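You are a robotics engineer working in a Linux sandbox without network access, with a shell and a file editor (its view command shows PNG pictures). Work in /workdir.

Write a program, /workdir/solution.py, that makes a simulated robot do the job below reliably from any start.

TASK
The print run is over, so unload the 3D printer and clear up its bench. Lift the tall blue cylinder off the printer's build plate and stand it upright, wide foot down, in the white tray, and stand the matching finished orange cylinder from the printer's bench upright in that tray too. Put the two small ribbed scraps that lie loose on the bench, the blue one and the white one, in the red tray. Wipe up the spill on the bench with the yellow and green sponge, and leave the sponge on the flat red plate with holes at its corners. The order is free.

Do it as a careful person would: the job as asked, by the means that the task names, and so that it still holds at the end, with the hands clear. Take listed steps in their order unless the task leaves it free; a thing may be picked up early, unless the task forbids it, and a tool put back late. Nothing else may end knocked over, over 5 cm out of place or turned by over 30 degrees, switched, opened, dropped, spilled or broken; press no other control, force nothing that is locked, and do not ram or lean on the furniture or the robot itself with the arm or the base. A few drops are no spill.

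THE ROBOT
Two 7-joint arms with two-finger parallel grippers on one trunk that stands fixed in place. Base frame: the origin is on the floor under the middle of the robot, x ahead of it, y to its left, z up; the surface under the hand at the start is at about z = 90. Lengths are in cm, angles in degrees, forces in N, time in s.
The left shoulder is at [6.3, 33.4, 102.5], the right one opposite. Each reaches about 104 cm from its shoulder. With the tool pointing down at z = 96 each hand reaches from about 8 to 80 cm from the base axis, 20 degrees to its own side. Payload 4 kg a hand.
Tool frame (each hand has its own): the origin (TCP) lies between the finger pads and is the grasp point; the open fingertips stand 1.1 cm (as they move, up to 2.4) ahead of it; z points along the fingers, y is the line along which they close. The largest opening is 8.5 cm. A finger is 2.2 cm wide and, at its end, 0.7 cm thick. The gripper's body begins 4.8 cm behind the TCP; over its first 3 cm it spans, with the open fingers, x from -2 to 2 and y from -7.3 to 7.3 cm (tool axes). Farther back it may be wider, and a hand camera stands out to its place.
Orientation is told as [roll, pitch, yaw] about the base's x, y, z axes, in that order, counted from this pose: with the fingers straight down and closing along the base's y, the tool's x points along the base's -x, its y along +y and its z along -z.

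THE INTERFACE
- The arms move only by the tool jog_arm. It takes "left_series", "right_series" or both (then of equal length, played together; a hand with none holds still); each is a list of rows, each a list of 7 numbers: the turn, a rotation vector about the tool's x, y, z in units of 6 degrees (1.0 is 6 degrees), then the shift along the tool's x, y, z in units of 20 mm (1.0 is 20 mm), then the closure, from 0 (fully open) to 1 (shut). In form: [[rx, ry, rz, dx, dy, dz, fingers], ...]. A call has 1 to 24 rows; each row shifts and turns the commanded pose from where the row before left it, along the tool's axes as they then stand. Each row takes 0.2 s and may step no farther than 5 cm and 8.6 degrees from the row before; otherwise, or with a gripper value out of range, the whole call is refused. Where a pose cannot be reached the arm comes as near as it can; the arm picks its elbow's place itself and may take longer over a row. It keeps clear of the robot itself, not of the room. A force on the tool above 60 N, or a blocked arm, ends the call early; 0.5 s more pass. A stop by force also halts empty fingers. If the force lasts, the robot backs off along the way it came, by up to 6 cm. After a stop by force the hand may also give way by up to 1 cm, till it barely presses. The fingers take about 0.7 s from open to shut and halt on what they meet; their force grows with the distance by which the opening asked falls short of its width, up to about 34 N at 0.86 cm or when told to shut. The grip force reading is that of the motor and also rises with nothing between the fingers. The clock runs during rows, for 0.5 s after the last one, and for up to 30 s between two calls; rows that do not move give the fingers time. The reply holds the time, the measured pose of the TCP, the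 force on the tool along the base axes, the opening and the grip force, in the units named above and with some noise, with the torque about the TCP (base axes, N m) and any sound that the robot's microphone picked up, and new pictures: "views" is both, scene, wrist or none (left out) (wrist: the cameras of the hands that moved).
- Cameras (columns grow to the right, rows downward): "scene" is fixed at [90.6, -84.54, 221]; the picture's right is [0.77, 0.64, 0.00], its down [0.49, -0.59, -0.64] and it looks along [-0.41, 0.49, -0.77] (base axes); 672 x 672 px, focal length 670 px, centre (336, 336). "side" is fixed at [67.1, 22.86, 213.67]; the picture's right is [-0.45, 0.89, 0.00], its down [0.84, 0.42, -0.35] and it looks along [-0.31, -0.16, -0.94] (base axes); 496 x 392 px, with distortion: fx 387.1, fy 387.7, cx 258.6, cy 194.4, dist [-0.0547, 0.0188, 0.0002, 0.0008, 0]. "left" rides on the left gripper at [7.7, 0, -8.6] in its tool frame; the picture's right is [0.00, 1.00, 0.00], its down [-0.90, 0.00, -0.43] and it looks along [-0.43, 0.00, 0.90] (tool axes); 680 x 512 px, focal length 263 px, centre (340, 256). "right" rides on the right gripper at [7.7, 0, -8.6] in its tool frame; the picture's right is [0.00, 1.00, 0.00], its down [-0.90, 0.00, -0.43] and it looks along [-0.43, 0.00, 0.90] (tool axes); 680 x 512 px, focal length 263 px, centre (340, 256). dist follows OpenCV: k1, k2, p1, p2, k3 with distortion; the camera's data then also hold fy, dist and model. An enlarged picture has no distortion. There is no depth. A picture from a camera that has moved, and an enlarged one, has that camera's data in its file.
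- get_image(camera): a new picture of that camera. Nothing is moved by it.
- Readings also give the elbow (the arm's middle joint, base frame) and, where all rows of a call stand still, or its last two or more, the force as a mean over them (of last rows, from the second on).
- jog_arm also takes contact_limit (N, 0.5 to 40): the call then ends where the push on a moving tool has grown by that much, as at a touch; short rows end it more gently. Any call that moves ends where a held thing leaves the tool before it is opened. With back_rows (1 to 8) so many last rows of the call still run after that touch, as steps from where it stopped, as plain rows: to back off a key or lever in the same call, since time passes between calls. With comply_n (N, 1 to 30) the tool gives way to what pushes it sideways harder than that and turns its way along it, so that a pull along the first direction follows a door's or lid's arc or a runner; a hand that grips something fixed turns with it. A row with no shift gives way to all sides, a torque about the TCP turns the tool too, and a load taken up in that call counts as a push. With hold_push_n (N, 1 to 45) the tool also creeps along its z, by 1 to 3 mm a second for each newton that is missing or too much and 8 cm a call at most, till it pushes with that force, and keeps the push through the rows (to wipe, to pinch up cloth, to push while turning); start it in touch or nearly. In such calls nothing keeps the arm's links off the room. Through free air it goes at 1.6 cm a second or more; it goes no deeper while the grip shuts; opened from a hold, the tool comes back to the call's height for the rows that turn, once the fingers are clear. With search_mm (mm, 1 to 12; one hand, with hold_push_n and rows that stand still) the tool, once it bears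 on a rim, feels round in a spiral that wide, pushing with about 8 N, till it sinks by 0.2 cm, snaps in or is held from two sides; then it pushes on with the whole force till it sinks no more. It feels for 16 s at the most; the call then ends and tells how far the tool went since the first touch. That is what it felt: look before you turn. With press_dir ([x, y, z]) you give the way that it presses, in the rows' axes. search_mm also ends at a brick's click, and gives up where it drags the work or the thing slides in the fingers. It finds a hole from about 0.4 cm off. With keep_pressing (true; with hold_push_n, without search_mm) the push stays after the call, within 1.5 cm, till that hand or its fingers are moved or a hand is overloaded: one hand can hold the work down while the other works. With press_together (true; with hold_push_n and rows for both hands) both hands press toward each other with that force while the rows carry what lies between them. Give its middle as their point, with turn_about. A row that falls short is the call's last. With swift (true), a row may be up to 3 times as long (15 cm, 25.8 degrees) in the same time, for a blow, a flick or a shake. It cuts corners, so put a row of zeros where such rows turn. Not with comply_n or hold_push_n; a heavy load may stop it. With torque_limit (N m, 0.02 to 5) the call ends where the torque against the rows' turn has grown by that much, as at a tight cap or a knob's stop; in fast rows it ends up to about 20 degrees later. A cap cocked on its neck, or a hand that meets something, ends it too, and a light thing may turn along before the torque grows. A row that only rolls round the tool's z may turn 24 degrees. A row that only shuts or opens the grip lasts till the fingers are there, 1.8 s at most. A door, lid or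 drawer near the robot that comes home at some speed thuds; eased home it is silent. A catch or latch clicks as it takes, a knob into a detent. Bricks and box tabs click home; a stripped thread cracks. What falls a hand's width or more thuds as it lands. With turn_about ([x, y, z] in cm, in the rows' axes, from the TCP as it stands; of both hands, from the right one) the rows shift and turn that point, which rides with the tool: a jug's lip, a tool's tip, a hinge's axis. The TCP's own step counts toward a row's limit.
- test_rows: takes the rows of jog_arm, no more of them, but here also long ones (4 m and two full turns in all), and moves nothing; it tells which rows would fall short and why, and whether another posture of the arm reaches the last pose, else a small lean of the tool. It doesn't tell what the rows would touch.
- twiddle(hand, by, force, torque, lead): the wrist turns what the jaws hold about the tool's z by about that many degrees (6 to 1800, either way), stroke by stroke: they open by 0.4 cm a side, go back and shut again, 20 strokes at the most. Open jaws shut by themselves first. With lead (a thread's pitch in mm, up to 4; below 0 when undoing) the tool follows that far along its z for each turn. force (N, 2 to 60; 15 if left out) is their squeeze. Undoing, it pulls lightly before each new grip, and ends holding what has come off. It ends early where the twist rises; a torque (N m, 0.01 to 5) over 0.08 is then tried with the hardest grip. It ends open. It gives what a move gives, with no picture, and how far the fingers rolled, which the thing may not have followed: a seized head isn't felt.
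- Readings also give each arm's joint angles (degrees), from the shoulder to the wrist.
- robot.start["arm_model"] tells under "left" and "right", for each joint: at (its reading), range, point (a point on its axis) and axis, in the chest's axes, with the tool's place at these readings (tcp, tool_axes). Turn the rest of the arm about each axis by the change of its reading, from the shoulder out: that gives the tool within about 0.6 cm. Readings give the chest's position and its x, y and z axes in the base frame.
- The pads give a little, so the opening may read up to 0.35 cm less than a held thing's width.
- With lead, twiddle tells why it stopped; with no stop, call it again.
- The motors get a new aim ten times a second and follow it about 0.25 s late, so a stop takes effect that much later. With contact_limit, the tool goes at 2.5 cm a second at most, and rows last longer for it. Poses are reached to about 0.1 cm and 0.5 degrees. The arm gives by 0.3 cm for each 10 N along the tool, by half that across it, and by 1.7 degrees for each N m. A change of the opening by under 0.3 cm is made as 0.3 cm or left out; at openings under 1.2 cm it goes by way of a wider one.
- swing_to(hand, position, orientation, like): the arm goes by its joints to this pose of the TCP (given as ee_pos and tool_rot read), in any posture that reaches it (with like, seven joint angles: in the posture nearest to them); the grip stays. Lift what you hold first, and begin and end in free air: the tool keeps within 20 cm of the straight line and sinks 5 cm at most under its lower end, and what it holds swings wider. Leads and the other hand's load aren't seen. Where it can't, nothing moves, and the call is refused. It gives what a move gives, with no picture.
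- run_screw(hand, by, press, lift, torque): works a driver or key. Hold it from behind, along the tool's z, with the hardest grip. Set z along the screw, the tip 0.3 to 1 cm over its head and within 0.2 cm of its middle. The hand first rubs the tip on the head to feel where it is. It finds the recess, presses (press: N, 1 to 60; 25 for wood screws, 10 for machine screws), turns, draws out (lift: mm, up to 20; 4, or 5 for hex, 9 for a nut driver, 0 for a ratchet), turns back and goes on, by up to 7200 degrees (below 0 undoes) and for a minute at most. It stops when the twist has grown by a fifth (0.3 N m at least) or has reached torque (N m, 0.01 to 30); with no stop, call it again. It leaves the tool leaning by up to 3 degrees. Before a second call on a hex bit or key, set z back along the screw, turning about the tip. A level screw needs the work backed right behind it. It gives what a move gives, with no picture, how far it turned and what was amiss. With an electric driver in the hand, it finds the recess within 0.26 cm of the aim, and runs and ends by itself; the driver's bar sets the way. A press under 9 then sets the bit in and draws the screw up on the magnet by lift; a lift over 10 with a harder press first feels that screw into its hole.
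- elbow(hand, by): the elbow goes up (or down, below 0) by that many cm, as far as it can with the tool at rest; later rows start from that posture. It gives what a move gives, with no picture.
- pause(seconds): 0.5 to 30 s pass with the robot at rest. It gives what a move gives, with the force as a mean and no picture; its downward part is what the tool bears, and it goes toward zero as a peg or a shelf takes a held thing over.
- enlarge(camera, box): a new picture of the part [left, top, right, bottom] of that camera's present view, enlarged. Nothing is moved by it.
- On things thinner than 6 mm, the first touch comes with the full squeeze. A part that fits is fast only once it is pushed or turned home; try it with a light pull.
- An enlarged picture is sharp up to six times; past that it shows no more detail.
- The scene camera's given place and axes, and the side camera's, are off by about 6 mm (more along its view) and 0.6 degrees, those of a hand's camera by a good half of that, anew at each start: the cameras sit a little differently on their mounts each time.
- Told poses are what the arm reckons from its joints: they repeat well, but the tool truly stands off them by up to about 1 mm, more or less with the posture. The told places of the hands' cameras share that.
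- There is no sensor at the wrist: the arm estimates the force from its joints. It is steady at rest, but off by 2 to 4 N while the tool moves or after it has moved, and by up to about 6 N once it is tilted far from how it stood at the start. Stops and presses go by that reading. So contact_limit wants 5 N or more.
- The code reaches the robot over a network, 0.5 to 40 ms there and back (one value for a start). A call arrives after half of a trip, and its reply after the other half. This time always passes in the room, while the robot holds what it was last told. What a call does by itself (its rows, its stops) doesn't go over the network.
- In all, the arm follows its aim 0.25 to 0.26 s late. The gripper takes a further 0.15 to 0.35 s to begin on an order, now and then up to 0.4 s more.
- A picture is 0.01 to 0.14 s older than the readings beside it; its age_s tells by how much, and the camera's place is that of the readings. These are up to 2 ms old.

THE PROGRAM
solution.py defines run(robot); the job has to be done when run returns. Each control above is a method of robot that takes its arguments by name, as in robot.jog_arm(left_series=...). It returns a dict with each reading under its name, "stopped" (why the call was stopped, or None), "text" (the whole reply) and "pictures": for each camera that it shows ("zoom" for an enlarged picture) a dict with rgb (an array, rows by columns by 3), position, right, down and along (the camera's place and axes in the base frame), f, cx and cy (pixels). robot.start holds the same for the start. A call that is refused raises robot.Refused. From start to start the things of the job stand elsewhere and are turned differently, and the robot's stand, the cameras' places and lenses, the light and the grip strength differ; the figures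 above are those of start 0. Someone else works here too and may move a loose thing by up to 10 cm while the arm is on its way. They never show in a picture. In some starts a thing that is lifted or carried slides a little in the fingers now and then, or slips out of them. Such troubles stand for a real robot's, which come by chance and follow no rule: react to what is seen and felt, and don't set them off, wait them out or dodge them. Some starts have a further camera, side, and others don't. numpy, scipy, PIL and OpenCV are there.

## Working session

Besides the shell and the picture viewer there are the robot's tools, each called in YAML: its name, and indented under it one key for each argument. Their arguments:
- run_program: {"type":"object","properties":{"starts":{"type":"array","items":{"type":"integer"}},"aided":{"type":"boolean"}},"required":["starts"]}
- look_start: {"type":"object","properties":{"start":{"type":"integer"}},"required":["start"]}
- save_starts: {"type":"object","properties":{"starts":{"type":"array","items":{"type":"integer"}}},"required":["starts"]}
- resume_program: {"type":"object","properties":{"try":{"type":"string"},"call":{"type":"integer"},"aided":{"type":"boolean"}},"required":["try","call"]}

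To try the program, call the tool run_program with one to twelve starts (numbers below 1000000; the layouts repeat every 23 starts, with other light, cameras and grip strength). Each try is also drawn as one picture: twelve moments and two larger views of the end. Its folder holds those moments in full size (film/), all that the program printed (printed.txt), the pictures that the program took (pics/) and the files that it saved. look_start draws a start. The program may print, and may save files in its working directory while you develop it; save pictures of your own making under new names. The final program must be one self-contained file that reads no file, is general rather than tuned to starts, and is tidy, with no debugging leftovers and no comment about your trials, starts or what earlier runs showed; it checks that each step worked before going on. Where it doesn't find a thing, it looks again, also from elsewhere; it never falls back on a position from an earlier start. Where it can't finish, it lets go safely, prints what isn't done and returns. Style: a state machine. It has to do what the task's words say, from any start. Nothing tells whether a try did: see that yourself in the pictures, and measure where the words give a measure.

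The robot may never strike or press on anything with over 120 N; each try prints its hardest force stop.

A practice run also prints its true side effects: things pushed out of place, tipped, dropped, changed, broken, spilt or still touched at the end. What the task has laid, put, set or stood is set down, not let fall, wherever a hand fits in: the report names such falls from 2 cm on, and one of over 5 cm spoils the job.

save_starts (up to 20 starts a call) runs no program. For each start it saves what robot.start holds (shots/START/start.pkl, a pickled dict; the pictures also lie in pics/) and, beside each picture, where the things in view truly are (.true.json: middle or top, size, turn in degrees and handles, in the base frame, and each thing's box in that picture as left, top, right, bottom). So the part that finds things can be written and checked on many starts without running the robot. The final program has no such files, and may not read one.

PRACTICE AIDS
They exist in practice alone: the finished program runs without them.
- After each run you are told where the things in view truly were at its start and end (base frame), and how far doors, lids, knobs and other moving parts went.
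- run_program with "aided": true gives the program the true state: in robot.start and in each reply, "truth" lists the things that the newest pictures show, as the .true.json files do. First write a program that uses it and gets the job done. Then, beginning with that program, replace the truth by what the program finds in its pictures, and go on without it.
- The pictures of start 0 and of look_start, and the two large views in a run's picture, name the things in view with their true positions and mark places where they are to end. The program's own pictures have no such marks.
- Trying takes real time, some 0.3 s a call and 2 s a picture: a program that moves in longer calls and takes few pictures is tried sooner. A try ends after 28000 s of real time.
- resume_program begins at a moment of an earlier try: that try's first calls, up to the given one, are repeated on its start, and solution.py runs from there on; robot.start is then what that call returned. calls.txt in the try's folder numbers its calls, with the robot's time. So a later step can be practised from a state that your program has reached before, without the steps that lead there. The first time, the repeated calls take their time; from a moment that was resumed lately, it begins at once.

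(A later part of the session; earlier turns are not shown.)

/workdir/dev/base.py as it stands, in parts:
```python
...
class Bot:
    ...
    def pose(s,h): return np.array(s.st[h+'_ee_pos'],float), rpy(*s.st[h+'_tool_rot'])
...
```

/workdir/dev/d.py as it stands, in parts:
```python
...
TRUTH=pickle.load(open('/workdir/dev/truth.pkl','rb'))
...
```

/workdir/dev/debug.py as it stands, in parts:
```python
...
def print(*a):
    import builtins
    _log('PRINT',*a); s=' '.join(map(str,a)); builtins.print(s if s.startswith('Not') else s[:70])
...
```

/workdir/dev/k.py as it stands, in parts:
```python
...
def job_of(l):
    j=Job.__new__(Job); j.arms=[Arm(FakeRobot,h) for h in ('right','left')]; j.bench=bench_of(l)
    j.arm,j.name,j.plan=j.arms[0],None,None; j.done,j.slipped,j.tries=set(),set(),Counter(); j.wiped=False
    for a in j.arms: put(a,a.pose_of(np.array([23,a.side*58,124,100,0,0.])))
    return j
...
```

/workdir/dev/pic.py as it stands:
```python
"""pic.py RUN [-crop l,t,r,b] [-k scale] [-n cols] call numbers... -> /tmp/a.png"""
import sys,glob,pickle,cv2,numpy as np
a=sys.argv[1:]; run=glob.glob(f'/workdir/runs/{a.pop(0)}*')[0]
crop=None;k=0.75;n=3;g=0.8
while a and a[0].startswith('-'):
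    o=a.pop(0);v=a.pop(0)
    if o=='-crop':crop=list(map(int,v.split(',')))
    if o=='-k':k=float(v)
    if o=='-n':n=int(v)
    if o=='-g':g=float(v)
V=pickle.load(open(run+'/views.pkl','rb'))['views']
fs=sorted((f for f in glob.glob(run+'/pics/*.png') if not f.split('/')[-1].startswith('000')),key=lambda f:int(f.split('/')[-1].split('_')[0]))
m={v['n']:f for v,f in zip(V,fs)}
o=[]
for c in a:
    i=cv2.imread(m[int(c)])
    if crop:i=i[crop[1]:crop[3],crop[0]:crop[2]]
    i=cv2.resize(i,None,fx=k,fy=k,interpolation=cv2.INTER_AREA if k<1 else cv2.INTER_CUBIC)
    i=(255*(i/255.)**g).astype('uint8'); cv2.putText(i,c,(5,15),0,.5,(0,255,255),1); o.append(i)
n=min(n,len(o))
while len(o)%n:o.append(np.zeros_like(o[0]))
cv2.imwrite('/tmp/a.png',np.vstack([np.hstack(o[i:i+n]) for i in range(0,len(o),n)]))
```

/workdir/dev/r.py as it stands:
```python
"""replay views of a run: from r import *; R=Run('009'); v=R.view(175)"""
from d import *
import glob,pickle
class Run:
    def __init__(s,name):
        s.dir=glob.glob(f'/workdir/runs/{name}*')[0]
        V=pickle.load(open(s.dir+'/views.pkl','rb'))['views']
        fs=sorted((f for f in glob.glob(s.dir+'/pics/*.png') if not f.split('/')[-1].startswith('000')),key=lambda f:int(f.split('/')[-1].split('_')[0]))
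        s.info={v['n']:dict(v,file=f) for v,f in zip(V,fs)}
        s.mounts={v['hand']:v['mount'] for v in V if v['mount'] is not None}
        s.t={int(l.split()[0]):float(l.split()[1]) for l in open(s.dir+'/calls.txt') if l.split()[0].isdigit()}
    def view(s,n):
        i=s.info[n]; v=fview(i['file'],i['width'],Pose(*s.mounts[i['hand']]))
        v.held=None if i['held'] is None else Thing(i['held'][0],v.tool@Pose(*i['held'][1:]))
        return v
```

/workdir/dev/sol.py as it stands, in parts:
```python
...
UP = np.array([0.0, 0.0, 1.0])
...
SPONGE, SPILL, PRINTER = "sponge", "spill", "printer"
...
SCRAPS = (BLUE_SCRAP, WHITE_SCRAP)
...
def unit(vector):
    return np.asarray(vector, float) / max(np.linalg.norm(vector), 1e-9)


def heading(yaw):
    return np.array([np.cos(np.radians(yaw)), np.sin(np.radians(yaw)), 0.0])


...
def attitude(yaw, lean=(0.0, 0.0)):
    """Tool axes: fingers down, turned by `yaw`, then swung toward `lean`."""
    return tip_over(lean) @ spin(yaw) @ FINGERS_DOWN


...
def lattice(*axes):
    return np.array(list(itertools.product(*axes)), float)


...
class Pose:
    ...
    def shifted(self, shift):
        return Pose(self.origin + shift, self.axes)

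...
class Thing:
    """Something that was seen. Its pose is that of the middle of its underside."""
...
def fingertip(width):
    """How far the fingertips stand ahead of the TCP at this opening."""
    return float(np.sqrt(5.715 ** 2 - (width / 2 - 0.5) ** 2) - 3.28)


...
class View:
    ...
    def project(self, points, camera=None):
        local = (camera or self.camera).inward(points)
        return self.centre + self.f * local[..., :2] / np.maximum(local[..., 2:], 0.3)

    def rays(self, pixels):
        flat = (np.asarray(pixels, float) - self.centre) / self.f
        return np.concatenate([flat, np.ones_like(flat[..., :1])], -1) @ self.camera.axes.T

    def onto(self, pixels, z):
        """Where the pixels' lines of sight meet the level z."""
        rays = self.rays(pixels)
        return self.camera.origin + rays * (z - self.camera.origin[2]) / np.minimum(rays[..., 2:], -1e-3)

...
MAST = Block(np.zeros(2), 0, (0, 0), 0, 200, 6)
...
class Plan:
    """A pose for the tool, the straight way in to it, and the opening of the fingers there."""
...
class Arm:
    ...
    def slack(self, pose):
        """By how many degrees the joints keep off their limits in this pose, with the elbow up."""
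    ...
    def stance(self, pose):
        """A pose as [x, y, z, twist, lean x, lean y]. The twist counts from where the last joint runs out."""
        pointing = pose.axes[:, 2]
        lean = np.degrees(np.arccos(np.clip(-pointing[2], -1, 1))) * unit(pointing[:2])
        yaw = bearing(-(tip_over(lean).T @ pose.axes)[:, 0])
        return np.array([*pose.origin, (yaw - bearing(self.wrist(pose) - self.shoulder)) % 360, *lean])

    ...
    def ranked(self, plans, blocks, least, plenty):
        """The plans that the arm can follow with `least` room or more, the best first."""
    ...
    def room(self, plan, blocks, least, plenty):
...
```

View /tmp/a.png

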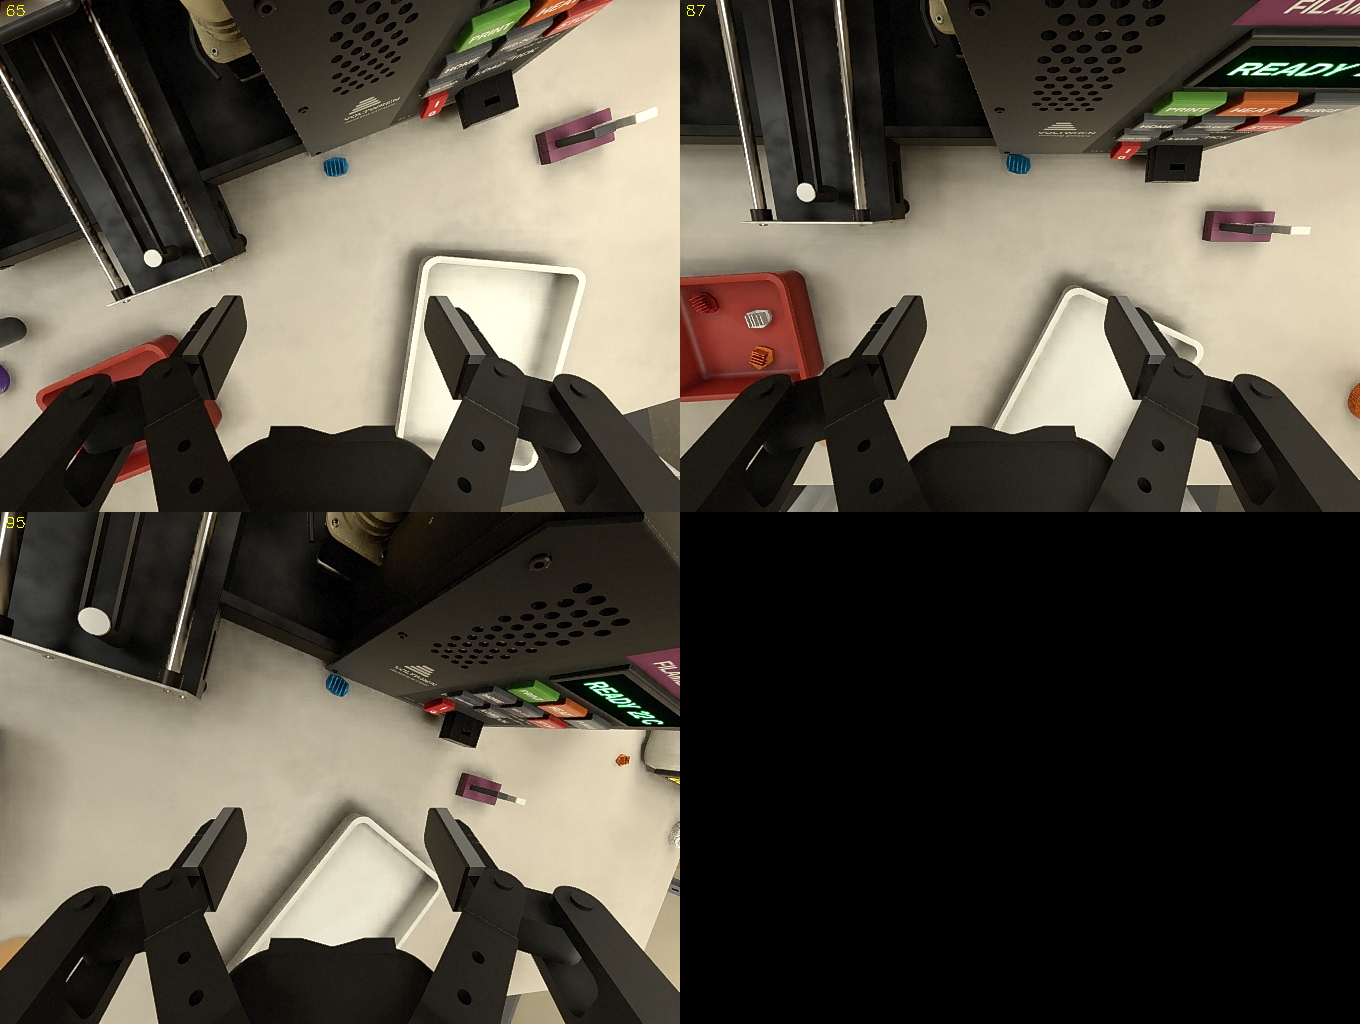

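```bash
cd /workdir && cat src/1_shapes.py
```

```text
"""Unload the 3D printer and clear up its bench.

The job is a state machine (class Job). It finds everything with the hand cameras, looks
again just before each grasp and each set-down, and checks the outcome of every step.
Lengths are in cm and angles in degrees, in the base frame unless said otherwise.
"""
import copy
import heapq
import itertools
from collections import Counter
from contextlib import suppress
from dataclasses import dataclass, replace
from enum import Enum, auto
from functools import lru_cache

import cv2
import numpy as np
from scipy import ndimage
from scipy.optimize import minimize
from scipy.spatial.transform import Rotation

BENCH = 90.0
UP = np.array([0.0, 0.0, 1.0])
FINGERS_DOWN = np.diag([-1.0, 1.0, -1.0])
SIDE = {"left": 1, "right": -1}
FULLY_OPEN = 8.5

BLUE_CYLINDER, ORANGE_CYLINDER = "blue cylinder", "orange cylinder"
BLUE_SCRAP, WHITE_SCRAP = "blue scrap", "white scrap"
WHITE_TRAY, RED_TRAY, PLATE = "white tray", "red tray", "red plate"
SPONGE, SPILL, PRINTER = "sponge", "spill", "printer"
CYLINDERS = (BLUE_CYLINDER, ORANGE_CYLINDER)
SCRAPS = (BLUE_SCRAP, WHITE_SCRAP)
TRAYS = (WHITE_TRAY, RED_TRAY)

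SIZE = {WHITE_TRAY: (24.8, 16.8, 3.0), RED_TRAY: (15.7, 13.7, 3.5), PLATE: (12.0, 8.5, 1.8),
        SPONGE: (9.0, 6.0, 3.2), BLUE_SCRAP: (2.7, 2.0, 0.9), WHITE_SCRAP: (2.9, 2.1, 0.9)}
SPILL_AREA = 46.0
TRAY_RIM, TRAY_WALL, TRAY_FLOOR = 0.75, 1.2, 0.38
CYLINDER_HEIGHT, FOOT_RADIUS, STEM_RADIUS = 13.6, 3.05, 1.5
CYLINDER_PROFILE = ((0.0, FOOT_RADIUS), (1.2, FOOT_RADIUS), (5.1, STEM_RADIUS),
                    (CYLINDER_HEIGHT, STEM_RADIUS))

# The printer, measured from the middle of its build plate: (x from, x to, y from, y to, bottom, top).
BUILD_PLATE = 99.3
PRINTER_FRONT, BENCH_FRONT = -20.7, -63.3
PRINT_BUTTON = np.array([-21.4, -24.8, 105.2])
PRINTER_PARTS = {
    "sill": (-20.7, 20, -15.0, 21.2, 90, 94.4),
    "rail": (-28.1, 20, -5.6, 5.6, 90, 97.7),
    "bed": (-6.0, 10, -9.0, 9.0, 90, BUILD_PLATE - 0.5),
    "left post": (-20.7, 20, 18.0, 21.2, 90, 132),
    "right post": (-20.7, 20, -18.0, -13.5, 90, 132),
    "left drive": (-14.0, 20, 12.0, 21.2, 90, 132),
    "right drive": (-14.0, 20, -18.0, -8.5, 90, 132),
    "gantry": (-20.7, 20, -18.0, 21.2, 117, 132),
    "control box": (-21.3, 20, -34.0, -14.6, 90, 113),
    "buttons": (-22.5, -20, -33.0, -22.5, 93.5, 107),
    "socket": (-23.3, -20, -32.5, -28.3, 93.5, 96),
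    "things to its left": (-18.0, 20, 21.2, 90.0, 90, 114),
    "things to its right": (-18.0, 20, -110.0, -34.0, 90, 110),
}


class Setback(Exception):
    """A step did not work out as planned."""


# A picture that makes no sense can trip up the arithmetic; that is a setback like any other.
TROUBLES = (Setback, ValueError, LookupError, cv2.error)


# ---------------------------------------------------------------------------- geometry

def unit(vector):
    return np.asarray(vector, float) / max(np.linalg.norm(vector), 1e-9)


def heading(yaw):
    return np.array([np.cos(np.radians(yaw)), np.sin(np.radians(yaw)), 0.0])


def bearing(vector):
    return float(np.degrees(np.arctan2(vector[1], vector[0])))


def spin(yaw):
    return np.column_stack([heading(yaw), heading(yaw + 90), UP])


def tip_over(lean):
    """The rotation that swings a plumb line toward `lean` (x, y) by the length of `lean`."""
    return Rotation.from_rotvec([lean[1], -lean[0], 0.0], degrees=True).as_matrix()


def attitude(yaw, lean=(0.0, 0.0)):
    """Tool axes: fingers down, turned by `yaw`, then swung toward `lean`."""
    return tip_over(lean) @ spin(yaw) @ FINGERS_DOWN


def turn_between(axes, other):
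    """The rotation vector, in degrees and in the first axes, that leads to the other ones."""
    return Rotation.from_matrix(axes.T @ other).as_rotvec(degrees=True)


def angle_between(axes, other):
    return float(np.degrees(np.arccos(np.clip((np.sum(axes * other) - 1) / 2, -1, 1))))


def lattice(*axes):
    return np.array(list(itertools.product(*axes)), float)


def ring(radius, z, count=16):
    return np.array([radius * heading(yaw) + z * UP for yaw in np.arange(count) * 360 / count])


def optimise(score, start, steps):
    """The parameters near `start` with the highest score."""
    simplex = np.vstack([start, start + np.diag(steps)])
    options = {"initial_simplex": simplex, "xatol": 0.02, "fatol": np.inf, "maxfev": 300}
    return minimize(lambda q: -score(q), start, method="Nelder-Mead", options=options).x


@dataclass(eq=False)
class Pose:
    origin: np.ndarray
    axes: np.ndarray

    def outward(self, points):
        return np.asarray(points) @ self.axes.T + self.origin

    def inward(self, points):
        return (np.asarray(points) - self.origin) @ self.axes

    def shifted(self, shift):
        return Pose(self.origin + shift, self.axes)

    def __matmul__(self, other):
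        return Pose(self.outward(other.origin), self.axes @ other.axes)

    def inverse(self):
        return Pose(self.inward(np.zeros(3)), self.axes.T)


@dataclass(eq=False)
class Block:
    """An upright obstacle: a rectangle, grown by `radius`, between two heights."""
    centre: np.ndarray
    yaw: float
    half: tuple
    bottom: float
    top: float
    radius: float = 0.0

    def __post_init__(self):
        self.axes = spin(self.yaw)[:2, :2]
        reach = np.abs(self.axes) @ self.half + self.radius
        self.bounds = (*(self.centre[:2] - reach), self.bottom, *(self.centre[:2] + reach), self.top)

    def distance(self, points):
        local = np.abs((points[..., :2] - self.centre[:2]) @ self.axes) - self.half
        flat = np.linalg.norm(np.maximum(local, 0), axis=-1) + np.minimum(local.max(-1), 0) - self.radius
        height = np.maximum(points[..., 2] - self.top, self.bottom - points[..., 2])
        apart = np.hypot(np.maximum(flat, 0), np.maximum(height, 0))
        return apart + np.minimum(np.maximum(flat, height), 0)


def clearance(points, blocks, enough=4.0):
    """The least distance of a set of points (or of each of several sets) from the blocks."""
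    least = np.full(points.shape[:-2], float(enough))
    cloud = points.reshape(-1, 3)
    low, high = cloud.min(0) - enough, cloud.max(0) + enough
    for block in blocks:
        if all(block.bounds[i] < high[i] and block.bounds[i + 3] > low[i] for i in range(3)):
            least = np.minimum(least, block.distance(points).min(-1))
    return least


def hidden_share(camera, points, blocks):
    """The share of the points that the blocks hide from a camera."""
    lines = points[:, None] + np.linspace(0.1, 1, 36)[:, None] ** 2 * (camera - points)[:, None]
    return float(np.mean(clearance(lines, blocks, 1) < 0.1))


@dataclass(eq=False)
class Thing:
    """Something that was seen. Its pose is that of the middle of its underside."""
    name: str
    pose: Pose
    outline: np.ndarray = None

    @property
    def yaw(self):
        return bearing(self.pose.axes[:, 0])

    @property
    def upright(self):
        return self.pose.axes[2, 2] > np.cos(np.radians(10))

    @property
    def middle(self):
        height = CYLINDER_HEIGHT if self.name in CYLINDERS else SIZE.get(self.name, (0, 0, 0))[2]
        return self.pose.outward(UP * height / 2)

    def parts(self):
        """The corner points of the convex parts that make up the thing."""
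        return [self.pose.outward(part) for part in PARTS[self.name]]

    def skin(self):
        """Points all over the thing's surface."""
        if self.name in CYLINDERS:
            heights = np.linspace(0, CYLINDER_HEIGHT, 9)
            radii = np.interp(heights, *zip(*CYLINDER_PROFILE))
            return self.pose.outward(np.vstack([ring(r, z, 12) for r, z in zip(radii, heights)]))
        steps = np.linspace(-0.5, 0.5, 5)
        return self.pose.outward(lattice(steps, steps, (0, 1)) * SIZE[self.name])

    def depth_in(self, point):
        """How far `point` lies inside the thing's rectangle, seen from above."""
        return float(np.min(np.array(SIZE[self.name][:2]) / 2 - np.abs(self.pose.inward(point)[:2])))

    def blocks(self):
        origin, yaw = self.pose.origin, self.yaw
        if self.name == SPILL:
            return []
        if self.name == PRINTER:
            return [Block(origin + [(x0 + x1) / 2, (y0 + y1) / 2, 0], 0, ((x1 - x0) / 2, (y1 - y0) / 2), z0, z1)
                    for x0, x1, y0, y1, z0, z1 in PRINTER_PARTS.values()]
        if self.name in CYLINDERS and self.upright:
            return [Block(origin, 0, (0, 0), origin[2], origin[2] + height, radius)
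                    for height, radius in ((3.5, FOOT_RADIUS), (5.5, 2.3), (CYLINDER_HEIGHT, STEM_RADIUS))]
        if self.name in CYLINDERS:
            beads = [(self.pose.outward(UP * height), radius)
                     for height, radius in ((1.5, 3.4), (4.5, 2.2), (7, 1.8), (9.5, 1.8), (12, 1.9))]
            return [Block(bead, 0, (0, 0), BENCH, bead[2] + radius, radius) for bead, radius in beads]
        length, width, height = SIZE[self.name]
        top = origin[2] + height
        if self.name not in TRAYS:
            return [Block(origin, yaw, (length / 2, width / 2), origin[2], top)]
        x, y, wall = (length - TRAY_WALL) / 2, (width - TRAY_WALL) / 2, TRAY_WALL / 2
        return [Block(self.pose.outward(at), yaw, half, BENCH, top) for sign in (1, -1)
                for at, half in (((sign * x, 0, 0), (wall, width / 2)), ((0, sign * y, 0), (length / 2, wall)))]


def rounded_box(size, corner=0.1, taper=0.0):
    """The corner points of a box that is narrower by `taper` all round at its bottom."""
    arc = np.array([corner * heading(yaw) for yaw in range(15, 360, 30)])
    return np.vstack([arc + np.sign(arc) * (np.array(size) / 2 - corner - inset) + z * UP
                      for inset, z in ((taper, 0), (0, size[2]))])


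PARTS = {name: [rounded_box(size, *{RED_TRAY: (1.6, 1.0), SPONGE: (0.6,)}.get(name, ()))]
         for name, size in SIZE.items()}
PARTS.update({name: [np.vstack([ring(r, z) for z, r in CYLINDER_PROFILE[:3]]),
                     np.vstack([ring(r, z) for z, r in CYLINDER_PROFILE[2:]])] for name in CYLINDERS})


def flat_thing(name, x, y, yaw=0.0, z=BENCH):
    return Thing(name, Pose(np.array([x, y, z], float), spin(yaw)))


def moved(old, new):
    """How far any part of a thing is from where it was, as far as its shape lets one tell."""
    if old.name in SCRAPS:
        return float(np.linalg.norm(new.middle - old.middle))
    if old.name in CYLINDERS:
        ends = [np.zeros(3), CYLINDER_HEIGHT * UP]
        return float(np.linalg.norm(new.pose.outward(ends) - old.pose.outward(ends), axis=1).max())
    turn = np.radians((new.yaw - old.yaw + 90) % 180 - 90)
    return float(np.linalg.norm((new.middle - old.middle)[:2]) + abs(turn) * SIZE[old.name][1] / 2)


def fingertip(width):
    """How far the fingertips stand ahead of the TCP at this opening."""
    return float(np.sqrt(5.715 ** 2 - (width / 2 - 0.5) ** 2) - 3.28)


def finger_parts(width):
    """The corner points of the convex parts of both fingers and the palm, in the tool frame."""
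    tip, gap = fingertip(width), width / 2
    pad = lattice((-1.1, 1.1), (gap, gap + 0.7), (tip, tip - 3.75))
    back = lattice((-0.8, 0.8), (gap + 0.7, gap + 1.4), (tip - 0.6, tip - 3.75))
    joint = lattice((-1.6, 1.6), (gap + 0.3, gap + 2.6), (tip - 4.3,))
    knuckle = lattice((-2.0, 2.0), (1.0, 6.3 + gap / 4.25), (-7.0, -9.0))
    finger = [np.vstack([pad, back]), np.vstack([back[1::2], joint]), np.vstack([joint, knuckle])]
    palm = np.vstack([lattice((-1.2, 1.2), (-3.2, 3.2), (-4.8,)), lattice((-3.2, 3.2), (-3.8, 3.8), (-7.5,))])
    return finger + [part * (1, -1, 1) for part in finger] + [palm]


@lru_cache(maxsize=None)
def hand_cloud(width):
    """Points all over the hand, its camera and the wrist, and between the fingertips, in the tool frame."""
    tip, gap = fingertip(width), width / 2
    knuckle = 6.3 + gap / 4.25
    depths, inner, outer, half = zip((-9, 0, knuckle, 2), (-7, 0, knuckle, 2), (tip - 4.3, gap, gap + 2.6, 1.7),
                                     (tip - 3.2, gap, gap + 1.6, 1.1), (tip - 0.6, gap, gap + 1.4, 1),
                                     (tip, gap, gap + 0.7, 1))
    finger = np.vstack([lattice(np.array([-1, 0, 1]) * np.interp(z, depths, half),
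                                (np.interp(z, depths, inner), np.interp(z, depths, outer)), [z])
                        for z in (tip, *np.linspace(tip - 0.6, -9, 12))])
    body = [ring(3.9, z, 12) for z in np.arange(-7.5, -24, -2.5)] + [ring(5.0, z, 12) for z in (-26, -30, -35)]
    camera = [(x, y, z) for x, z in ((9.9, -10.6), (8.8, -8.4), (6.6, -9.4), (7.7, -11.7)) for y in (-1.3, 1.3)]
    fittings = [lattice([-5], (-1.5, 1.5), (-8.3, -12)), lattice((3, 5.5, 8), (-4.6, -2, 0, 2, 4.6), (-14.3, -16.5))]
    between = lattice((-1, 1), np.linspace(-gap, gap, 9), [tip])
    return np.vstack([finger, finger * (1, -1, 1), between, *body, camera, *fittings])
```

```bash
cd /workdir && cat src/2_vision.py | head -120; cat dev/d.py
```

```text
# ---------------------------------------------------------------------------- pictures

# Colours once the bench is made grey: (hue from, hue to, least saturation, least brightness).
COLOURS = {
    "red": [(-18, 9, 0.33, 0.2)],
    "orange": [(8, 29, 0.66, 0.25)],
    "blue": [(182, 228, 0.3, 0.1)],
    "sponge": [(95, 170, 0.25, 0.18), (41, 95, 0.48, 0.25)],
    "green": [(80, 122, 0.33, 0.25)],
    "amber": [(22, 42, 0.22, 0.5)],
}
COLOUR_OF = {RED_TRAY: "red", PLATE: "red", SPONGE: "sponge", BLUE_SCRAP: "blue",
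             BLUE_CYLINDER: "blue", ORANGE_CYLINDER: "orange"}
MAP_X, MAP_Y = np.arange(5, 85, 0.5), np.arange(-125, 85, 0.5)


def blur(image, sigma):
    return cv2.GaussianBlur(image.astype(np.float32), (0, 0), sigma)


def disc(radius):
    return cv2.getStructuringElement(cv2.MORPH_ELLIPSE, (2 * int(round(radius)) + 1,) * 2)


def grow(mask, radius):
    return cv2.dilate(mask.astype(np.uint8), disc(radius)) > 0


def blobs(mask, least=8):
    """The outlines of the connected patches of a mask."""
    contours = cv2.findContours(mask.astype(np.uint8), cv2.RETR_EXTERNAL, cv2.CHAIN_APPROX_NONE)[0]
    return [contour[:, 0] for contour in contours if cv2.contourArea(contour) >= least]


def area(outline):
    return cv2.contourArea(outline[:, :2].astype(np.float32))


def map_points(z):
    x, y = np.meshgrid(MAP_X, MAP_Y, indexing="ij")
    return np.dstack([x, y, np.full_like(x, z)])


class View:
    """A hand camera's picture, with its colours told relative to those of the bench."""

    def __init__(self, picture, tool, width, mount=None):
        self.tool, self.width, self.f = tool, width, picture["f"]
        self.centre = np.array([picture["cx"], picture["cy"]]) - 0.5
        self.told = Pose(np.array(picture["position"], float),
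                         np.column_stack([picture[key] for key in ("right", "down", "along")]))
        rgb = blur(picture["rgb"], 0.6)
        self.shape = rgb.shape[:2]
        balanced = rgb / self.bench_colour(rgb)
        self.rgb, self.grey = balanced, balanced.mean(2)
        self.hue, self.saturation, self.value = cv2.split(cv2.cvtColor(balanced, cv2.COLOR_RGB2HSV))
        self.hue[self.hue > 300] -= 360
        self.correct(mount or Pose(np.zeros(3), np.eye(3)))

    @staticmethod
    def bench_colour(rgb):
        pixels = rgb[:300:3, ::3].reshape(-1, 3)
        pale = pixels[pixels.min(1) > 0.58 * pixels.max(1)]
        if len(pale) < 200:
            pale = pixels
        brightness = pale.sum(1)
        return np.median(pale[brightness > 0.7 * np.percentile(brightness, 85)], axis=0).astype(np.float32)

    def correct(self, mount):
        """Allow for how the camera sits on its mount, and work out what the hand hides."""
        self.camera = self.told @ mount
        self.clear = ~grow(self.silhouette([self.tool.outward(part) for part in finger_parts(self.width)]), 5)

    def hide(self, thing):
        self.clear = self.clear & ~grow(self.silhouette(thing.parts()), 14)

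    def project(self, points, camera=None):
        local = (camera or self.camera).inward(points)
        return self.centre + self.f * local[..., :2] / np.maximum(local[..., 2:], 0.3)

    def rays(self, pixels):
        flat = (np.asarray(pixels, float) - self.centre) / self.f
        return np.concatenate([flat, np.ones_like(flat[..., :1])], -1) @ self.camera.axes.T

    def onto(self, pixels, z):
        """Where the pixels' lines of sight meet the level z."""
        rays = self.rays(pixels)
        return self.camera.origin + rays * (z - self.camera.origin[2]) / np.minimum(rays[..., 2:], -1e-3)

    def scale(self, point):
        """Pixels per cm at a point."""
        return self.f / np.maximum(self.camera.inward(point)[..., 2], 1.0)

    @property
    def bench_scale(self):
        """Pixels per cm on the bench ahead of the fingers."""
        return float(self.scale(self.onto(self.centre - (0, 80), BENCH)))

    def sample(self, image, points):
        pixels = self.project(points).astype(np.float32)
        grid = pixels if pixels.ndim == 3 else pixels[None]
        values = cv2.remap(image.astype(np.float32), grid, None, cv2.INTER_LINEAR)
        return values.reshape(pixels.shape[:-1])

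    def sees(self, points):
        return self.sample(self.clear, points) > 0.99

    def colour(self, name):
        mask = np.zeros(self.shape, bool)
        for low, high, saturation, value in COLOURS[name]:
            mask |= (self.hue > low) & (self.hue < high) & (self.saturation > saturation) & (self.value > value)
        return mask & self.clear

    def hulls(self, parts):
        return [cv2.convexHull(np.clip(self.project(part), -4000, 4000).astype(np.float32))[:, 0] for part in parts]

    def silhouette(self, parts):
        canvas = np.zeros(self.shape, np.uint8)
        for hull in self.hulls(parts):
            cv2.fillConvexPoly(canvas, np.round(hull * 16).astype(np.int32), 1, shift=4)
import sys,pickle,json,glob,time; sys.path.insert(0,'/workdir/dev')
exec(open('/workdir/dev/build.py').read().split('if len')[0])
from sol import *
import sol
from u import load
np.set_printoptions(precision=2,suppress=True,linewidth=170)
TRUTH=pickle.load(open('/workdir/dev/truth.pkl','rb'))
_s,_c=np.sin(np.radians(25.53)),np.cos(np.radians(25.53))
CAM=Pose(np.array([7.7,0,-8.6]),np.column_stack([[0,1,0],[-_c,0,-_s],[-_s,0,_c]]))
def tool_of(p):
    A=np.column_stack([p['right'],p['down'],p['along']]); R=A@CAM.axes.T
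    return Pose(np.array(p['position'])-R@CAM.origin,R)
def fview(f,width=8.52,mount=None):
    p=load(f); return View(p,tool_of(p),width,mount)
def sviews(i):
    s=pickle.load(open(f'/workdir/shots/{i}/start.pkl','rb')); out=[]
    for h in ('left','right'):
        R=Rotation.from_euler('xyz',s[h+'_tool_rot'],degrees=True).as_matrix()@FINGERS_DOWN
        v=View(s['pictures'][h],Pose(np.array(s[h+'_ee_pos']),R),s[h+'_width']); out.append(v)
    return out
TN={BLUE_CYLINDER:'blue cylinder',ORANGE_CYLINDER:'printed cylinder',WHITE_TRAY:'finished parts tray',RED_TRAY:'scrap tray',PLATE:'printed base plate',SPONGE:'sponge',BLUE_SCRAP:'blue scrap',WHITE_SCRAP:'white scrap'}
def err(t,lay):
    T=TRUTH[lay%23][TN[t.name]]; e=t.pose.origin[:2]-T['centre'][:2]
    y=T.get('yaw')
    if t.name==SPONGE:
        c=np.array(T['corners']); y=bearing(c[1]-c[0]) if np.linalg.norm((c[1]-c[0])[:2])>7.5 else bearing(c[2]-c[1])
    return np.r_[e,0 if t.name in CYLINDERS else (t.yaw-y+90)%180-90]
class B:
    def __init__(s,l): s.t={}; s.p=TRUTH[l%23]['blue cylinder']['centre']
    def known(s,*n): return [s.t[k] for k in n if s.t.get(k)]
    def in_work_area(s,p): return (p[...,0]<s.p[0]-19)&(p[...,0]>8)
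    def floor_at(s,p,n): return 99.3 if np.abs(p[:2]-s.p[:2]).max()<8 else 90.
def cal_sviews(i):
    vs=sviews(i)
    for v in vs:
        e=mount_error([v])
        if np.abs(e.origin).max()<1.0: v.correct(e)
    return vs
```

```bash
cd /workdir && grep -n "class Bench" -A 215 src/3_finders.py
```

```text
389:class Bench:
390-    """What is known about the bench and the things on it."""
391-
392-    def __init__(self):
393-        self.things, self.drops = {}, {}
394-        self.bare = np.zeros((len(MAP_X), len(MAP_Y)), bool)
395-        self.strange = np.zeros_like(self.bare)
396-        self.clutter, self.litter = [], []
397-
398-    def known(self, *names):
399-        return [self.things[name] for name in names if name in self.things]
400-
401-    @property
402-    def front_edge(self):
403-        return self.things[PRINTER].pose.origin[0] + BENCH_FRONT
404-
405-    @property
406-    def safe_x(self):
407-        """From here on, a thing that falls will stay on the bench."""
408-        return self.front_edge + 10
409-
410-    def in_work_area(self, points):
411-        front = self.things[PRINTER].pose.origin[0] + PRINTER_FRONT if PRINTER in self.things else 55
412-        return (points[..., 0] > MAP_X[0]) & (points[..., 0] < front + 2)
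413-
414-    def floor_at(self, point, name):
415-        """The height at which the named thing would rest at that place."""
416-        for printer in self.known(PRINTER):
417-            if name in CYLINDERS and np.abs(point - printer.pose.origin)[:2].max() < 10:
418-                return BUILD_PLATE
419-        for under in self.known(*TRAYS, PLATE) if name not in (*TRAYS, PLATE) else ():
420-            if under.depth_in(point) > (TRAY_WALL if under.name in TRAYS else 0):
421-                return BENCH + (SIZE[PLATE][2] if under.name == PLATE else TRAY_FLOOR)
422-        return BENCH
423-
424-    def find(self, name, views):
425-        if name == PRINTER:
426-            return find_printer(views)
427-        if name == WHITE_TRAY:
428-            return find_white_tray(views, self)
429-        if name == SPILL:
430-            return find_spill(views, self)
431-        return (find_cylinder if name in CYLINDERS else find_scrap if name in SCRAPS else find_box)(name, views, self)
432-
433-    def locate(self, name, views):
434-        """Look for a thing in the views and note where it is."""
435-        thing = self.find(name, views)
436-        if thing is not None:
437-            self.things[name] = thing
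438-        return thing
439-
440-    def note_drop(self, thing):
441-        """Expect a thing that has left the hand on the ground below it."""
442-        below = flat_thing(thing.name, *thing.middle[:2], thing.yaw, self.floor_at(thing.middle, thing.name))
443-        self.things[thing.name] = self.drops[thing.name] = below
444-
445-    def fell_near(self, thing):
446-        """Whether the thing has left the hand near this place; it may then stand on edge, in a deep shadow."""
447-        return thing.name in self.drops and moved(self.drops[thing.name], thing) < 15
448-
449-    def note_moves(self, view, but):
450-        """Take in bulky things that this view shows to be somewhere else than they were."""
451-        for old in self.known(RED_TRAY, SPONGE, PLATE, WHITE_TRAY, *CYLINDERS):
452-            in_sight = view.sees(old.middle[None])[0] and view.scale(old.middle) > 5
453-            if old.name not in but and in_sight and self.in_work_area(old.middle):
454-                new = self.find(old.name, [view])
455-                if new is not None and 1.5 < np.linalg.norm(new.middle - old.middle) < 16:
456-                    self.things[old.name] = new
457-
458-    def note_ground(self, view):
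459-        """Map where the bench is bare, and put blocks around things that are no part of the job."""
460-        grid = map_points(BENCH)
461-        parts = [part for thing in self.known(*PARTS) for part in thing.parts()]
462-        accounted = grow(view.silhouette(parts + [spill.outline for spill in self.known(SPILL)]), 7)
463-        plain = (view.saturation < 0.2) & (view.value > 0.5)
464-        steep = np.linalg.norm(grid - view.camera.origin, axis=-1) < 1.8 * (view.camera.origin[2] - BENCH)
465-        seen = view.sees(grid) & steep & (view.sample(accounted, grid) < 0.5)
466-        self.bare |= seen & (view.sample(plain, grid) > 0.5)
467-        self.strange |= seen & (view.sample(plain, grid) <= 0.5)
468-        left = self.strange & ~self.bare & self.in_work_area(grid + (4, 0, 0))
469-        fixed = [block for printer in self.known(PRINTER) for block in printer.blocks()]
470-        left &= clearance(grid[..., None, :], fixed + self.covers()) > 2.5
471-        left = cv2.morphologyEx(left.astype(np.uint8), cv2.MORPH_OPEN, disc(1))
472-        outlines = [grid[pixels[:, 1], pixels[:, 0]] for pixels in blobs(left, 6)]
473-        on_bench = grow(self.bare, 2)
474-        self.clutter = [block_around(outline, BENCH + 6.5) for outline, pixels in zip(outlines, blobs(left, 6))
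475-                        if area(outline) < 150 and on_bench[pixels[:, 1], pixels[:, 0]].mean() > 0.3]
476-
477-    def blocks(self, *but):
478-        """Everything that is in the way, apart from the named things."""
479-        blocks = [block for thing in self.things.values() if thing.name not in but for block in thing.blocks()]
480-        own = [thing.pose.origin for thing in self.known(*but)]
481-        clutter = [block for block in self.clutter if all(block.distance(point + 0.5 * UP) > 0 for point in own)]
482-        return blocks + clutter + self.litter
483-
484-    def covers(self):
485-        """Blocks over the ground that the trays, the plate and the spill take up."""
486-        outlines = [thing.parts()[0] for thing in self.known(*TRAYS, PLATE)]
487-        outlines += [spill.outline for spill in self.known(SPILL)]
488-        return [block_around(outline, BENCH + 1) for outline in outlines]
489-
490-    def ways_into_the_open(self, scrap):
491-        """Shifts that slide the scrap over the bench, those with the most room around them first."""
492-        blocks, marked = self.blocks(scrap.name), []
493-        for way in 7 * ring(1, 0, 24):
494-            track = scrap.middle + np.linspace(0.2, 1, 9)[:, None] * way
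495-            rooms = clearance(track[:, None], blocks, 7)
496-            on_bench = self.bare[np.abs(MAP_X - track[-1, 0]).argmin(), np.abs(MAP_Y - track[-1, 1]).argmin()]
497-            if rooms.min() > 0.9 and rooms[1:].min() > 1.4 and on_bench:
498-                marked.append((rooms.sum(), way))
499-        return [way for _, way in sorted(marked, key=lambda pair: -pair[0])]
500-
501-    def bare_spots(self, radius):
502-        """Places on the bench with nothing on them within that radius."""
503-        free = cv2.erode(cv2.morphologyEx(self.bare.astype(np.uint8), cv2.MORPH_CLOSE, disc(1)), disc(2 * radius))
504-        spots = map_points(BENCH)[::6, ::6][free[::6, ::6] > 0]
505-        spots = spots[self.in_work_area(spots + (radius + 2, 0, 0))]
506-        return spots[clearance(spots[:, None], self.blocks() + self.covers(), radius + 1) > radius]
507-
508-
```

```bash
cd /workdir/dev && cat > t18.py <<'E'
from r import *
R=Run('039_start314')
vs=[R.view(n) for n in (65,87,95)]
def tri(obs):
    A=np.zeros((3,3));b=np.zeros(3)
    for v,p in obs:
        d=unit(v.rays(np.array(p,float))); M=np.eye(3)-np.outer(d,d); A+=M; b+=M@v.camera.origin
    x=np.linalg.solve(A,b); return x,[np.round(v.project(x)-p,1) for v,p in obs]
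P=np.array([88.06,12.79,0])
for name,ps in dict(screw_low=[(303,110),(320,110),(403,122)],screw_up=[(275,8),(299,9),(540,50)]).items():
    x,e=tri(list(zip(vs,ps))); print(name,x-P,e)
for v,p in zip(vs,[(305,154),(320,153),(331,152)]): print('corner',v.onto(np.array(p,float),90)-P)
for v,p in zip(vs,[(420,118),(430,153),(425,192)]): print('edge',v.onto(np.array(p,float),90)-P)
print(TRUTH[15]['blue cylinder']['centre'],TRUTH[15]['blue scrap'])
E
python3 t18.py; cd ..; python3 dev/pic.py 039_start314 -crop 270,60,460,220 -k 3.5 -n 2 -g 0.5 65 87 95
```

```text
screw_low [-20.88 -15.54 103.37] [array([0.2, 0. ]), array([-0. ,  0.1]), array([ 0. , -0.2])]
screw_up [-20.89 -15.67 110.83] [array([-6.2, -0.1]), array([5.3, 2.8]), array([0.9, 0.2])]
corner [-20.17 -14.04  90.  ]
corner [-20.64 -14.56  90.  ]
corner [-20.03 -15.25  90.  ]
edge [-20.92 -26.29  90.  ]
edge [-20.56 -26.07  90.  ]
edge [-20.07 -27.8   90.  ]
[88.3, 12.7, 106.1] {'name': 'support scrap', 'centre': [65.6, -4.1, 90.5], 'size': [2.7, 2.0, 0.9], 'yaw': -101.0, 'tilt': 0, 'foot_top_z': [90.0, 90.9], 'box': [29, 358, 51, 371]}
```

View /tmp/a.png

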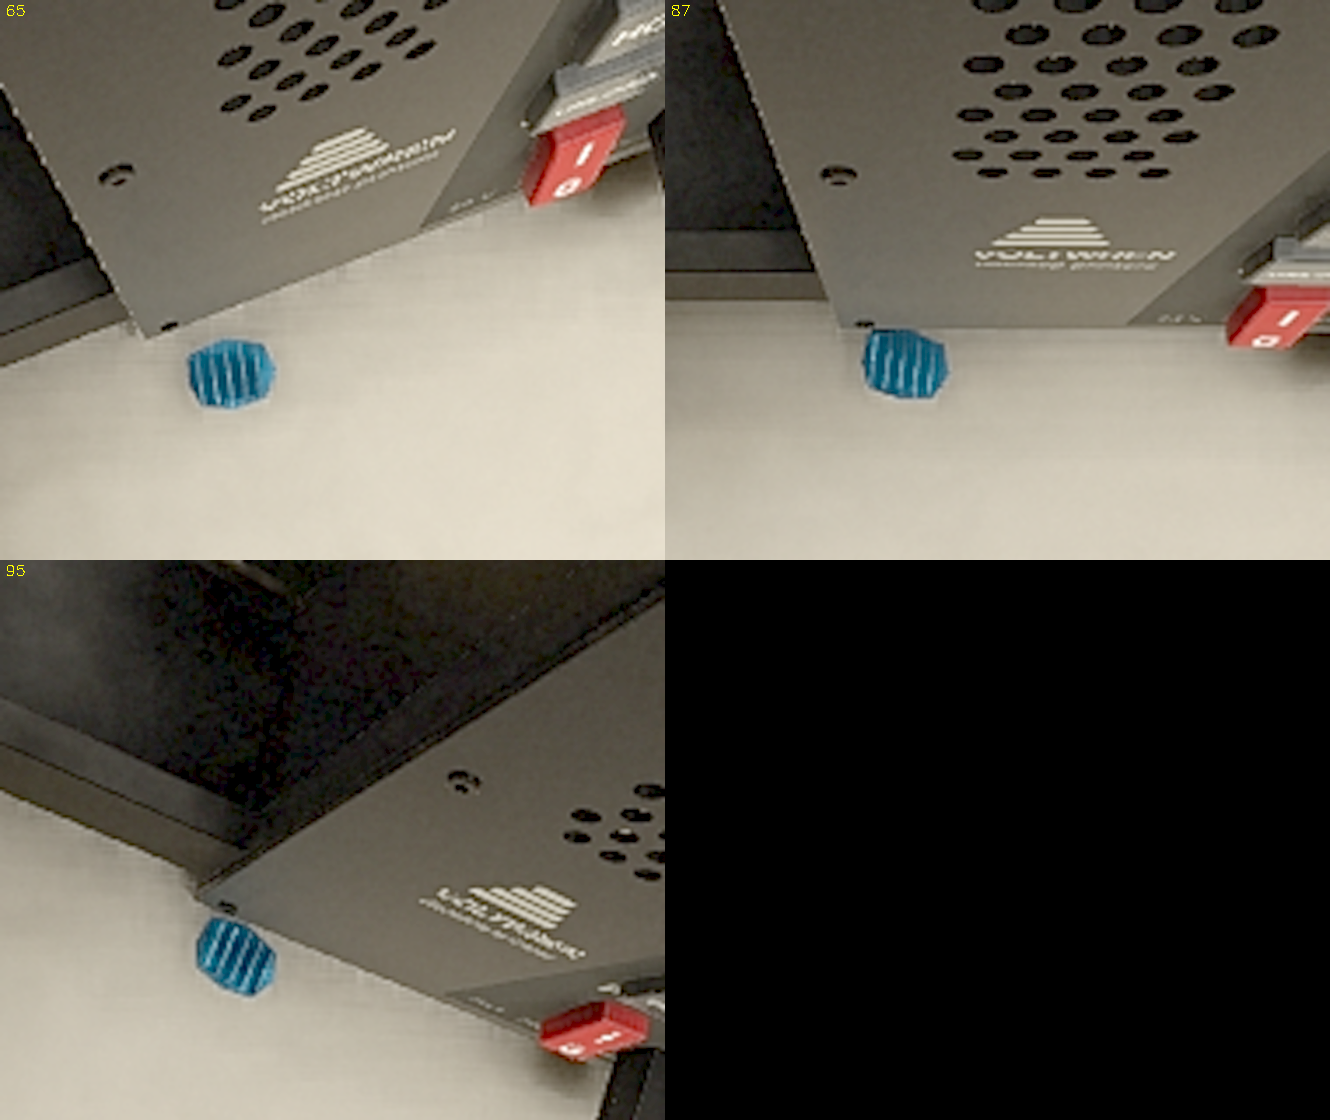

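```bash
cd /workdir/dev && cat > t19.py <<'E'
from k import *
def grasps(scrap,pitches,offs=(0,0.4,-0.4)):
    for yaw, pitch in itertools.product(range(0, 360, 10), pitches):
        closing, axes = heading(yaw + 90), attitude(yaw, pitch * heading(yaw))
        across = (scrap.outline - scrap.pose.origin) @ closing
        width = max(float(np.ptp(across)), 2.0)
        pad = lattice(np.linspace(-1, 1, 9), [0], fingertip(2.0) - np.linspace(0, 1, 5)) @ axes.T
        bite = pad[pad[:, 2] < pad[:, 2].min() + 0.7].mean(0)
        origin = scrap.pose.origin + closing * (across.min() + across.max()) / 2 - bite
        origin[2] = scrap.pose.origin[2] + 0.23 - pad[:, 2].min()
        askew = abs((yaw - scrap.yaw + 90) % 180 - 90)
        cost = abs(pitch) / 15 + min(askew, 110 - askew) / 70
        for spare, offset in itertools.product((1.0, 0.7, 0.45), offs):
            for way_in in (7 * axes[:, 2], -7 * UP) if pitch else (-7 * UP,):
                p=Plan(Pose(origin + offset * heading(yaw), axes), way_in, width + 2 * spare,
                           cost + 2.5 * (1 - spare) + 1.5 * abs(offset))
                yield p
for lay,dx in ((15,0),(15,0.24),(15,0.9),(17,0),(17,0.3),(17,0.8)):
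    j=job_of(lay); b=j.bench
    for n in SCRAPS:
        s=b.things[n]; P=b.things[PRINTER].pose.origin
        if s.pose.origin[0]-P[0]<-26: continue
        sh=np.array([dx,0,0]); s=Thing(n,s.pose.shifted(sh),s.outline+sh)
        blocks=b.blocks(n)+[MAST]
        print(lay,dx,n,s.pose.origin,s.pose.origin-P,round(s.yaw))
        for pitches,offs in (((0,10,-10,20,-20,30,-30),(0,.4,-.4)),((40,-40),(0,.4,-.4)),((50,-50),(0,.4,-.4)),((20,-20,30,-30,40,-40,50,-50),(.8,-.8))):
            for a in j.arms:
                ps=list(itertools.islice(a.ranked(list(grasps(s,pitches,offs)),blocks,-0.3,0.8),400))
                if ps:
                    rooms=[a.room(p,blocks,-1,2) for p in ps]; i=int(np.argmax(rooms))
                    print('   ',pitches[-1],offs[-1],a.hand,len(ps),'best',a.stance(ps[0].pose),round(rooms[0],2),'| roomiest',a.stance(ps[i].pose),round(rooms[i],2),round(a.slack(ps[i].pose)))
E
python3 t19.py
```

```text
15 0 blue scrap [65.6 -4.1 90. ] [-22.7 -16.8  90. ] -101
    -30 -0.4 right 74 best [ 64.67  -4.1   92.84 328.45  20.     0.  ] 0.47 | roomiest [ 64.67  -4.1   92.84 328.45  20.     0.  ] 0.47 27
    -30 -0.4 left 72 best [64.67 -4.1  92.84 38.17 20.    0.  ] 0.47 | roomiest [64.67 -4.1  92.84 38.17 20.    0.  ] 0.47 32
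    -40 -0.4 right 80 best [ 64.29  -4.1   92.72 142.4   40.    -0.  ] 0.58 | roomiest [ 64.29  -4.1   92.72 142.4   40.    -0.  ] 0.58 13
    -40 -0.4 left 84 best [64.29 -4.1  92.72 44.59 40.    0.  ] 0.58 | roomiest [64.29 -4.1  92.72 44.59 40.    0.  ] 0.58 21
    -50 -0.4 right 74 best [ 64.12  -4.1   92.55 139.31  50.    -0.  ] 0.61 | roomiest [ 64.12  -4.1   92.55 139.31  50.    -0.  ] 0.61 15
    -50 -0.4 left 70 best [64.12 -4.1  92.55 47.76 50.    0.  ] 0.61 | roomiest [64.12 -4.1  92.55 47.76 50.    0.  ] 0.61 20
    -50 -0.8 right 178 best [ 64.27  -4.1   92.84 328.23  20.     0.  ] 0.87 | roomiest [ 63.72  -4.1   92.55 138.97  50.    -0.  ] 1.01 15
    -50 -0.8 left 168 best [64.27 -4.1  92.84 38.4  20.    0.  ] 0.87 | roomiest [63.72 -4.1  92.55 48.09 50.    0.  ] 1.01 21
15 0.24 blue scrap [65.84 -4.1  90.  ] [-22.46 -16.8   90.  ] -101
    -30 -0.4 right 54 best [ 64.91  -4.1   92.84 328.58  20.     0.  ] 0.23 | roomiest [ 64.91  -4.1   92.84 328.58  20.     0.  ] 0.23 27
    -30 -0.4 left 54 best [64.91 -4.1  92.84 38.03 20.    0.  ] 0.23 | roomiest [64.91 -4.1  92.84 38.03 20.    0.  ] 0.23 32
    -40 -0.4 right 52 best [ 64.53  -4.1   92.72 142.58  40.    -0.  ] 0.34 | roomiest [ 64.53  -4.1   92.72 142.58  40.    -0.  ] 0.34 13
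    -40 -0.4 left 52 best [64.53 -4.1  92.72 44.41 40.    0.  ] 0.34 | roomiest [64.53 -4.1  92.72 44.41 40.    0.  ] 0.34 21
    -50 -0.4 right 46 best [ 64.36  -4.1   92.55 139.5   50.    -0.  ] 0.37 | roomiest [ 64.36  -4.1   92.55 139.5   50.    -0.  ] 0.37 15
    -50 -0.4 left 44 best [64.36 -4.1  92.55 47.56 50.    0.  ] 0.37 | roomiest [64.36 -4.1  92.55 47.56 50.    0.  ] 0.37 20
    -50 -0.8 right 156 best [ 64.51  -4.1   92.84 328.36  20.     0.  ] 0.63 | roomiest [ 63.96  -4.1   92.55 139.17  50.    -0.  ] 0.77 15
    -50 -0.8 left 154 best [64.51 -4.1  92.84 38.26 20.    0.  ] 0.63 | roomiest [63.96 -4.1  92.55 47.89 50.    0.  ] 0.77 20
15 0.9 blue scrap [66.5 -4.1 90. ] [-21.8 -16.8  90. ] -101
    -50 -0.4 right 4 best [ 65.02  -4.1   92.55 140.04  50.    -0.  ] -0.29 | roomiest [ 65.02  -4.1   92.55 140.04  50.    -0.  ] -0.29 15
    -50 -0.4 left 4 best [65.02 -4.1  92.55 47.01 50.    0.  ] -0.29 | roomiest [65.02 -4.1  92.55 47.01 50.    0.  ] -0.29 20
    -50 -0.8 right 58 best [ 65.17  -4.1   92.84 328.72  20.     0.  ] -0.03 | roomiest [ 64.62  -4.1   92.55 139.72  50.    -0.  ] 0.11 15
    -50 -0.8 left 58 best [65.17 -4.1  92.84 37.88 20.    0.  ] -0.03 | roomiest [64.62 -4.1  92.55 47.34 50.    0.  ] 0.11 20
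17 0 blue scrap [61.3  7.1 90. ] [-22.  -10.6  90. ] 140
    -30 -0.4 right 18 best [ 60.38   6.94  92.84 328.57  19.7    3.47] -0.3 | roomiest [ 60.38   6.94  92.84 328.57  19.7    3.47] -0.1 26
    -30 -0.4 left 18 best [60.38  6.94 92.84 43.01 19.7   3.47] -0.3 | roomiest [60.38  6.94 92.84 43.01 19.7   3.47] -0.1 33
    -40 -0.4 right 12 best [ 60.01   6.87  92.72 142.8   39.39   6.95] -0.16 | roomiest [ 60.01   6.87  92.72 142.8   39.39   6.95] -0.04 14
    -40 -0.4 left 12 best [60.01  6.87 92.72 51.36 39.39  6.95] -0.16 | roomiest [60.01  6.87 92.72 51.36 39.39  6.95] -0.04 20
    -50 -0.4 right 12 best [ 59.84   6.84  92.55 139.87  49.24   8.68] -0.08 | roomiest [ 59.84   6.84  92.55 139.87  49.24   8.68] -0.03 15
    -50 -0.4 left 12 best [59.84  6.84 92.55 55.51 49.24  8.68] -0.08 | roomiest [59.84  6.84 92.55 55.51 49.24  8.68] -0.03 24
    -50 -0.8 right 80 best [ 59.93   6.86  92.82 145.59  29.54   5.21] 0.01 | roomiest [ 59.62   6.8   92.72 142.52  39.39   6.95] 0.14 14
    -50 -0.8 left 80 best [59.99  6.87 92.84 43.31 19.7   3.47] -0.3 | roomiest [59.62  6.8  92.72 51.76 39.39  6.95] 0.14 20
17 0.3 blue scrap [61.6  7.1 90. ] [-21.7 -10.6  90. ] 140
    -30 -0.4 right 4 best [ 60.92   7.1   92.78 320.54  10.     0.  ] -0.29 | roomiest [ 60.68   6.94  92.84 328.76  19.7    3.47] -0.29 26
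    -30 -0.4 left 4 best [60.92  7.1  92.78 28.16 10.    0.  ] -0.29 | roomiest [60.68  6.94 92.84 42.83 19.7   3.47] -0.29 34
    -50 -0.8 right 42 best [ 60.23   6.86  92.82 145.81  29.54   5.21] -0.12 | roomiest [ 59.75   6.77  92.55 139.83  49.24   8.68] 0.06 15
    -50 -0.8 left 42 best [60.29  6.87 92.84 43.13 19.7   3.47] -0.3 | roomiest [59.75  6.77 92.55 55.66 49.24  8.68] 0.06 24
17 0.8 blue scrap [62.1  7.1 90. ] [-21.2 -10.6  90. ] 140
```

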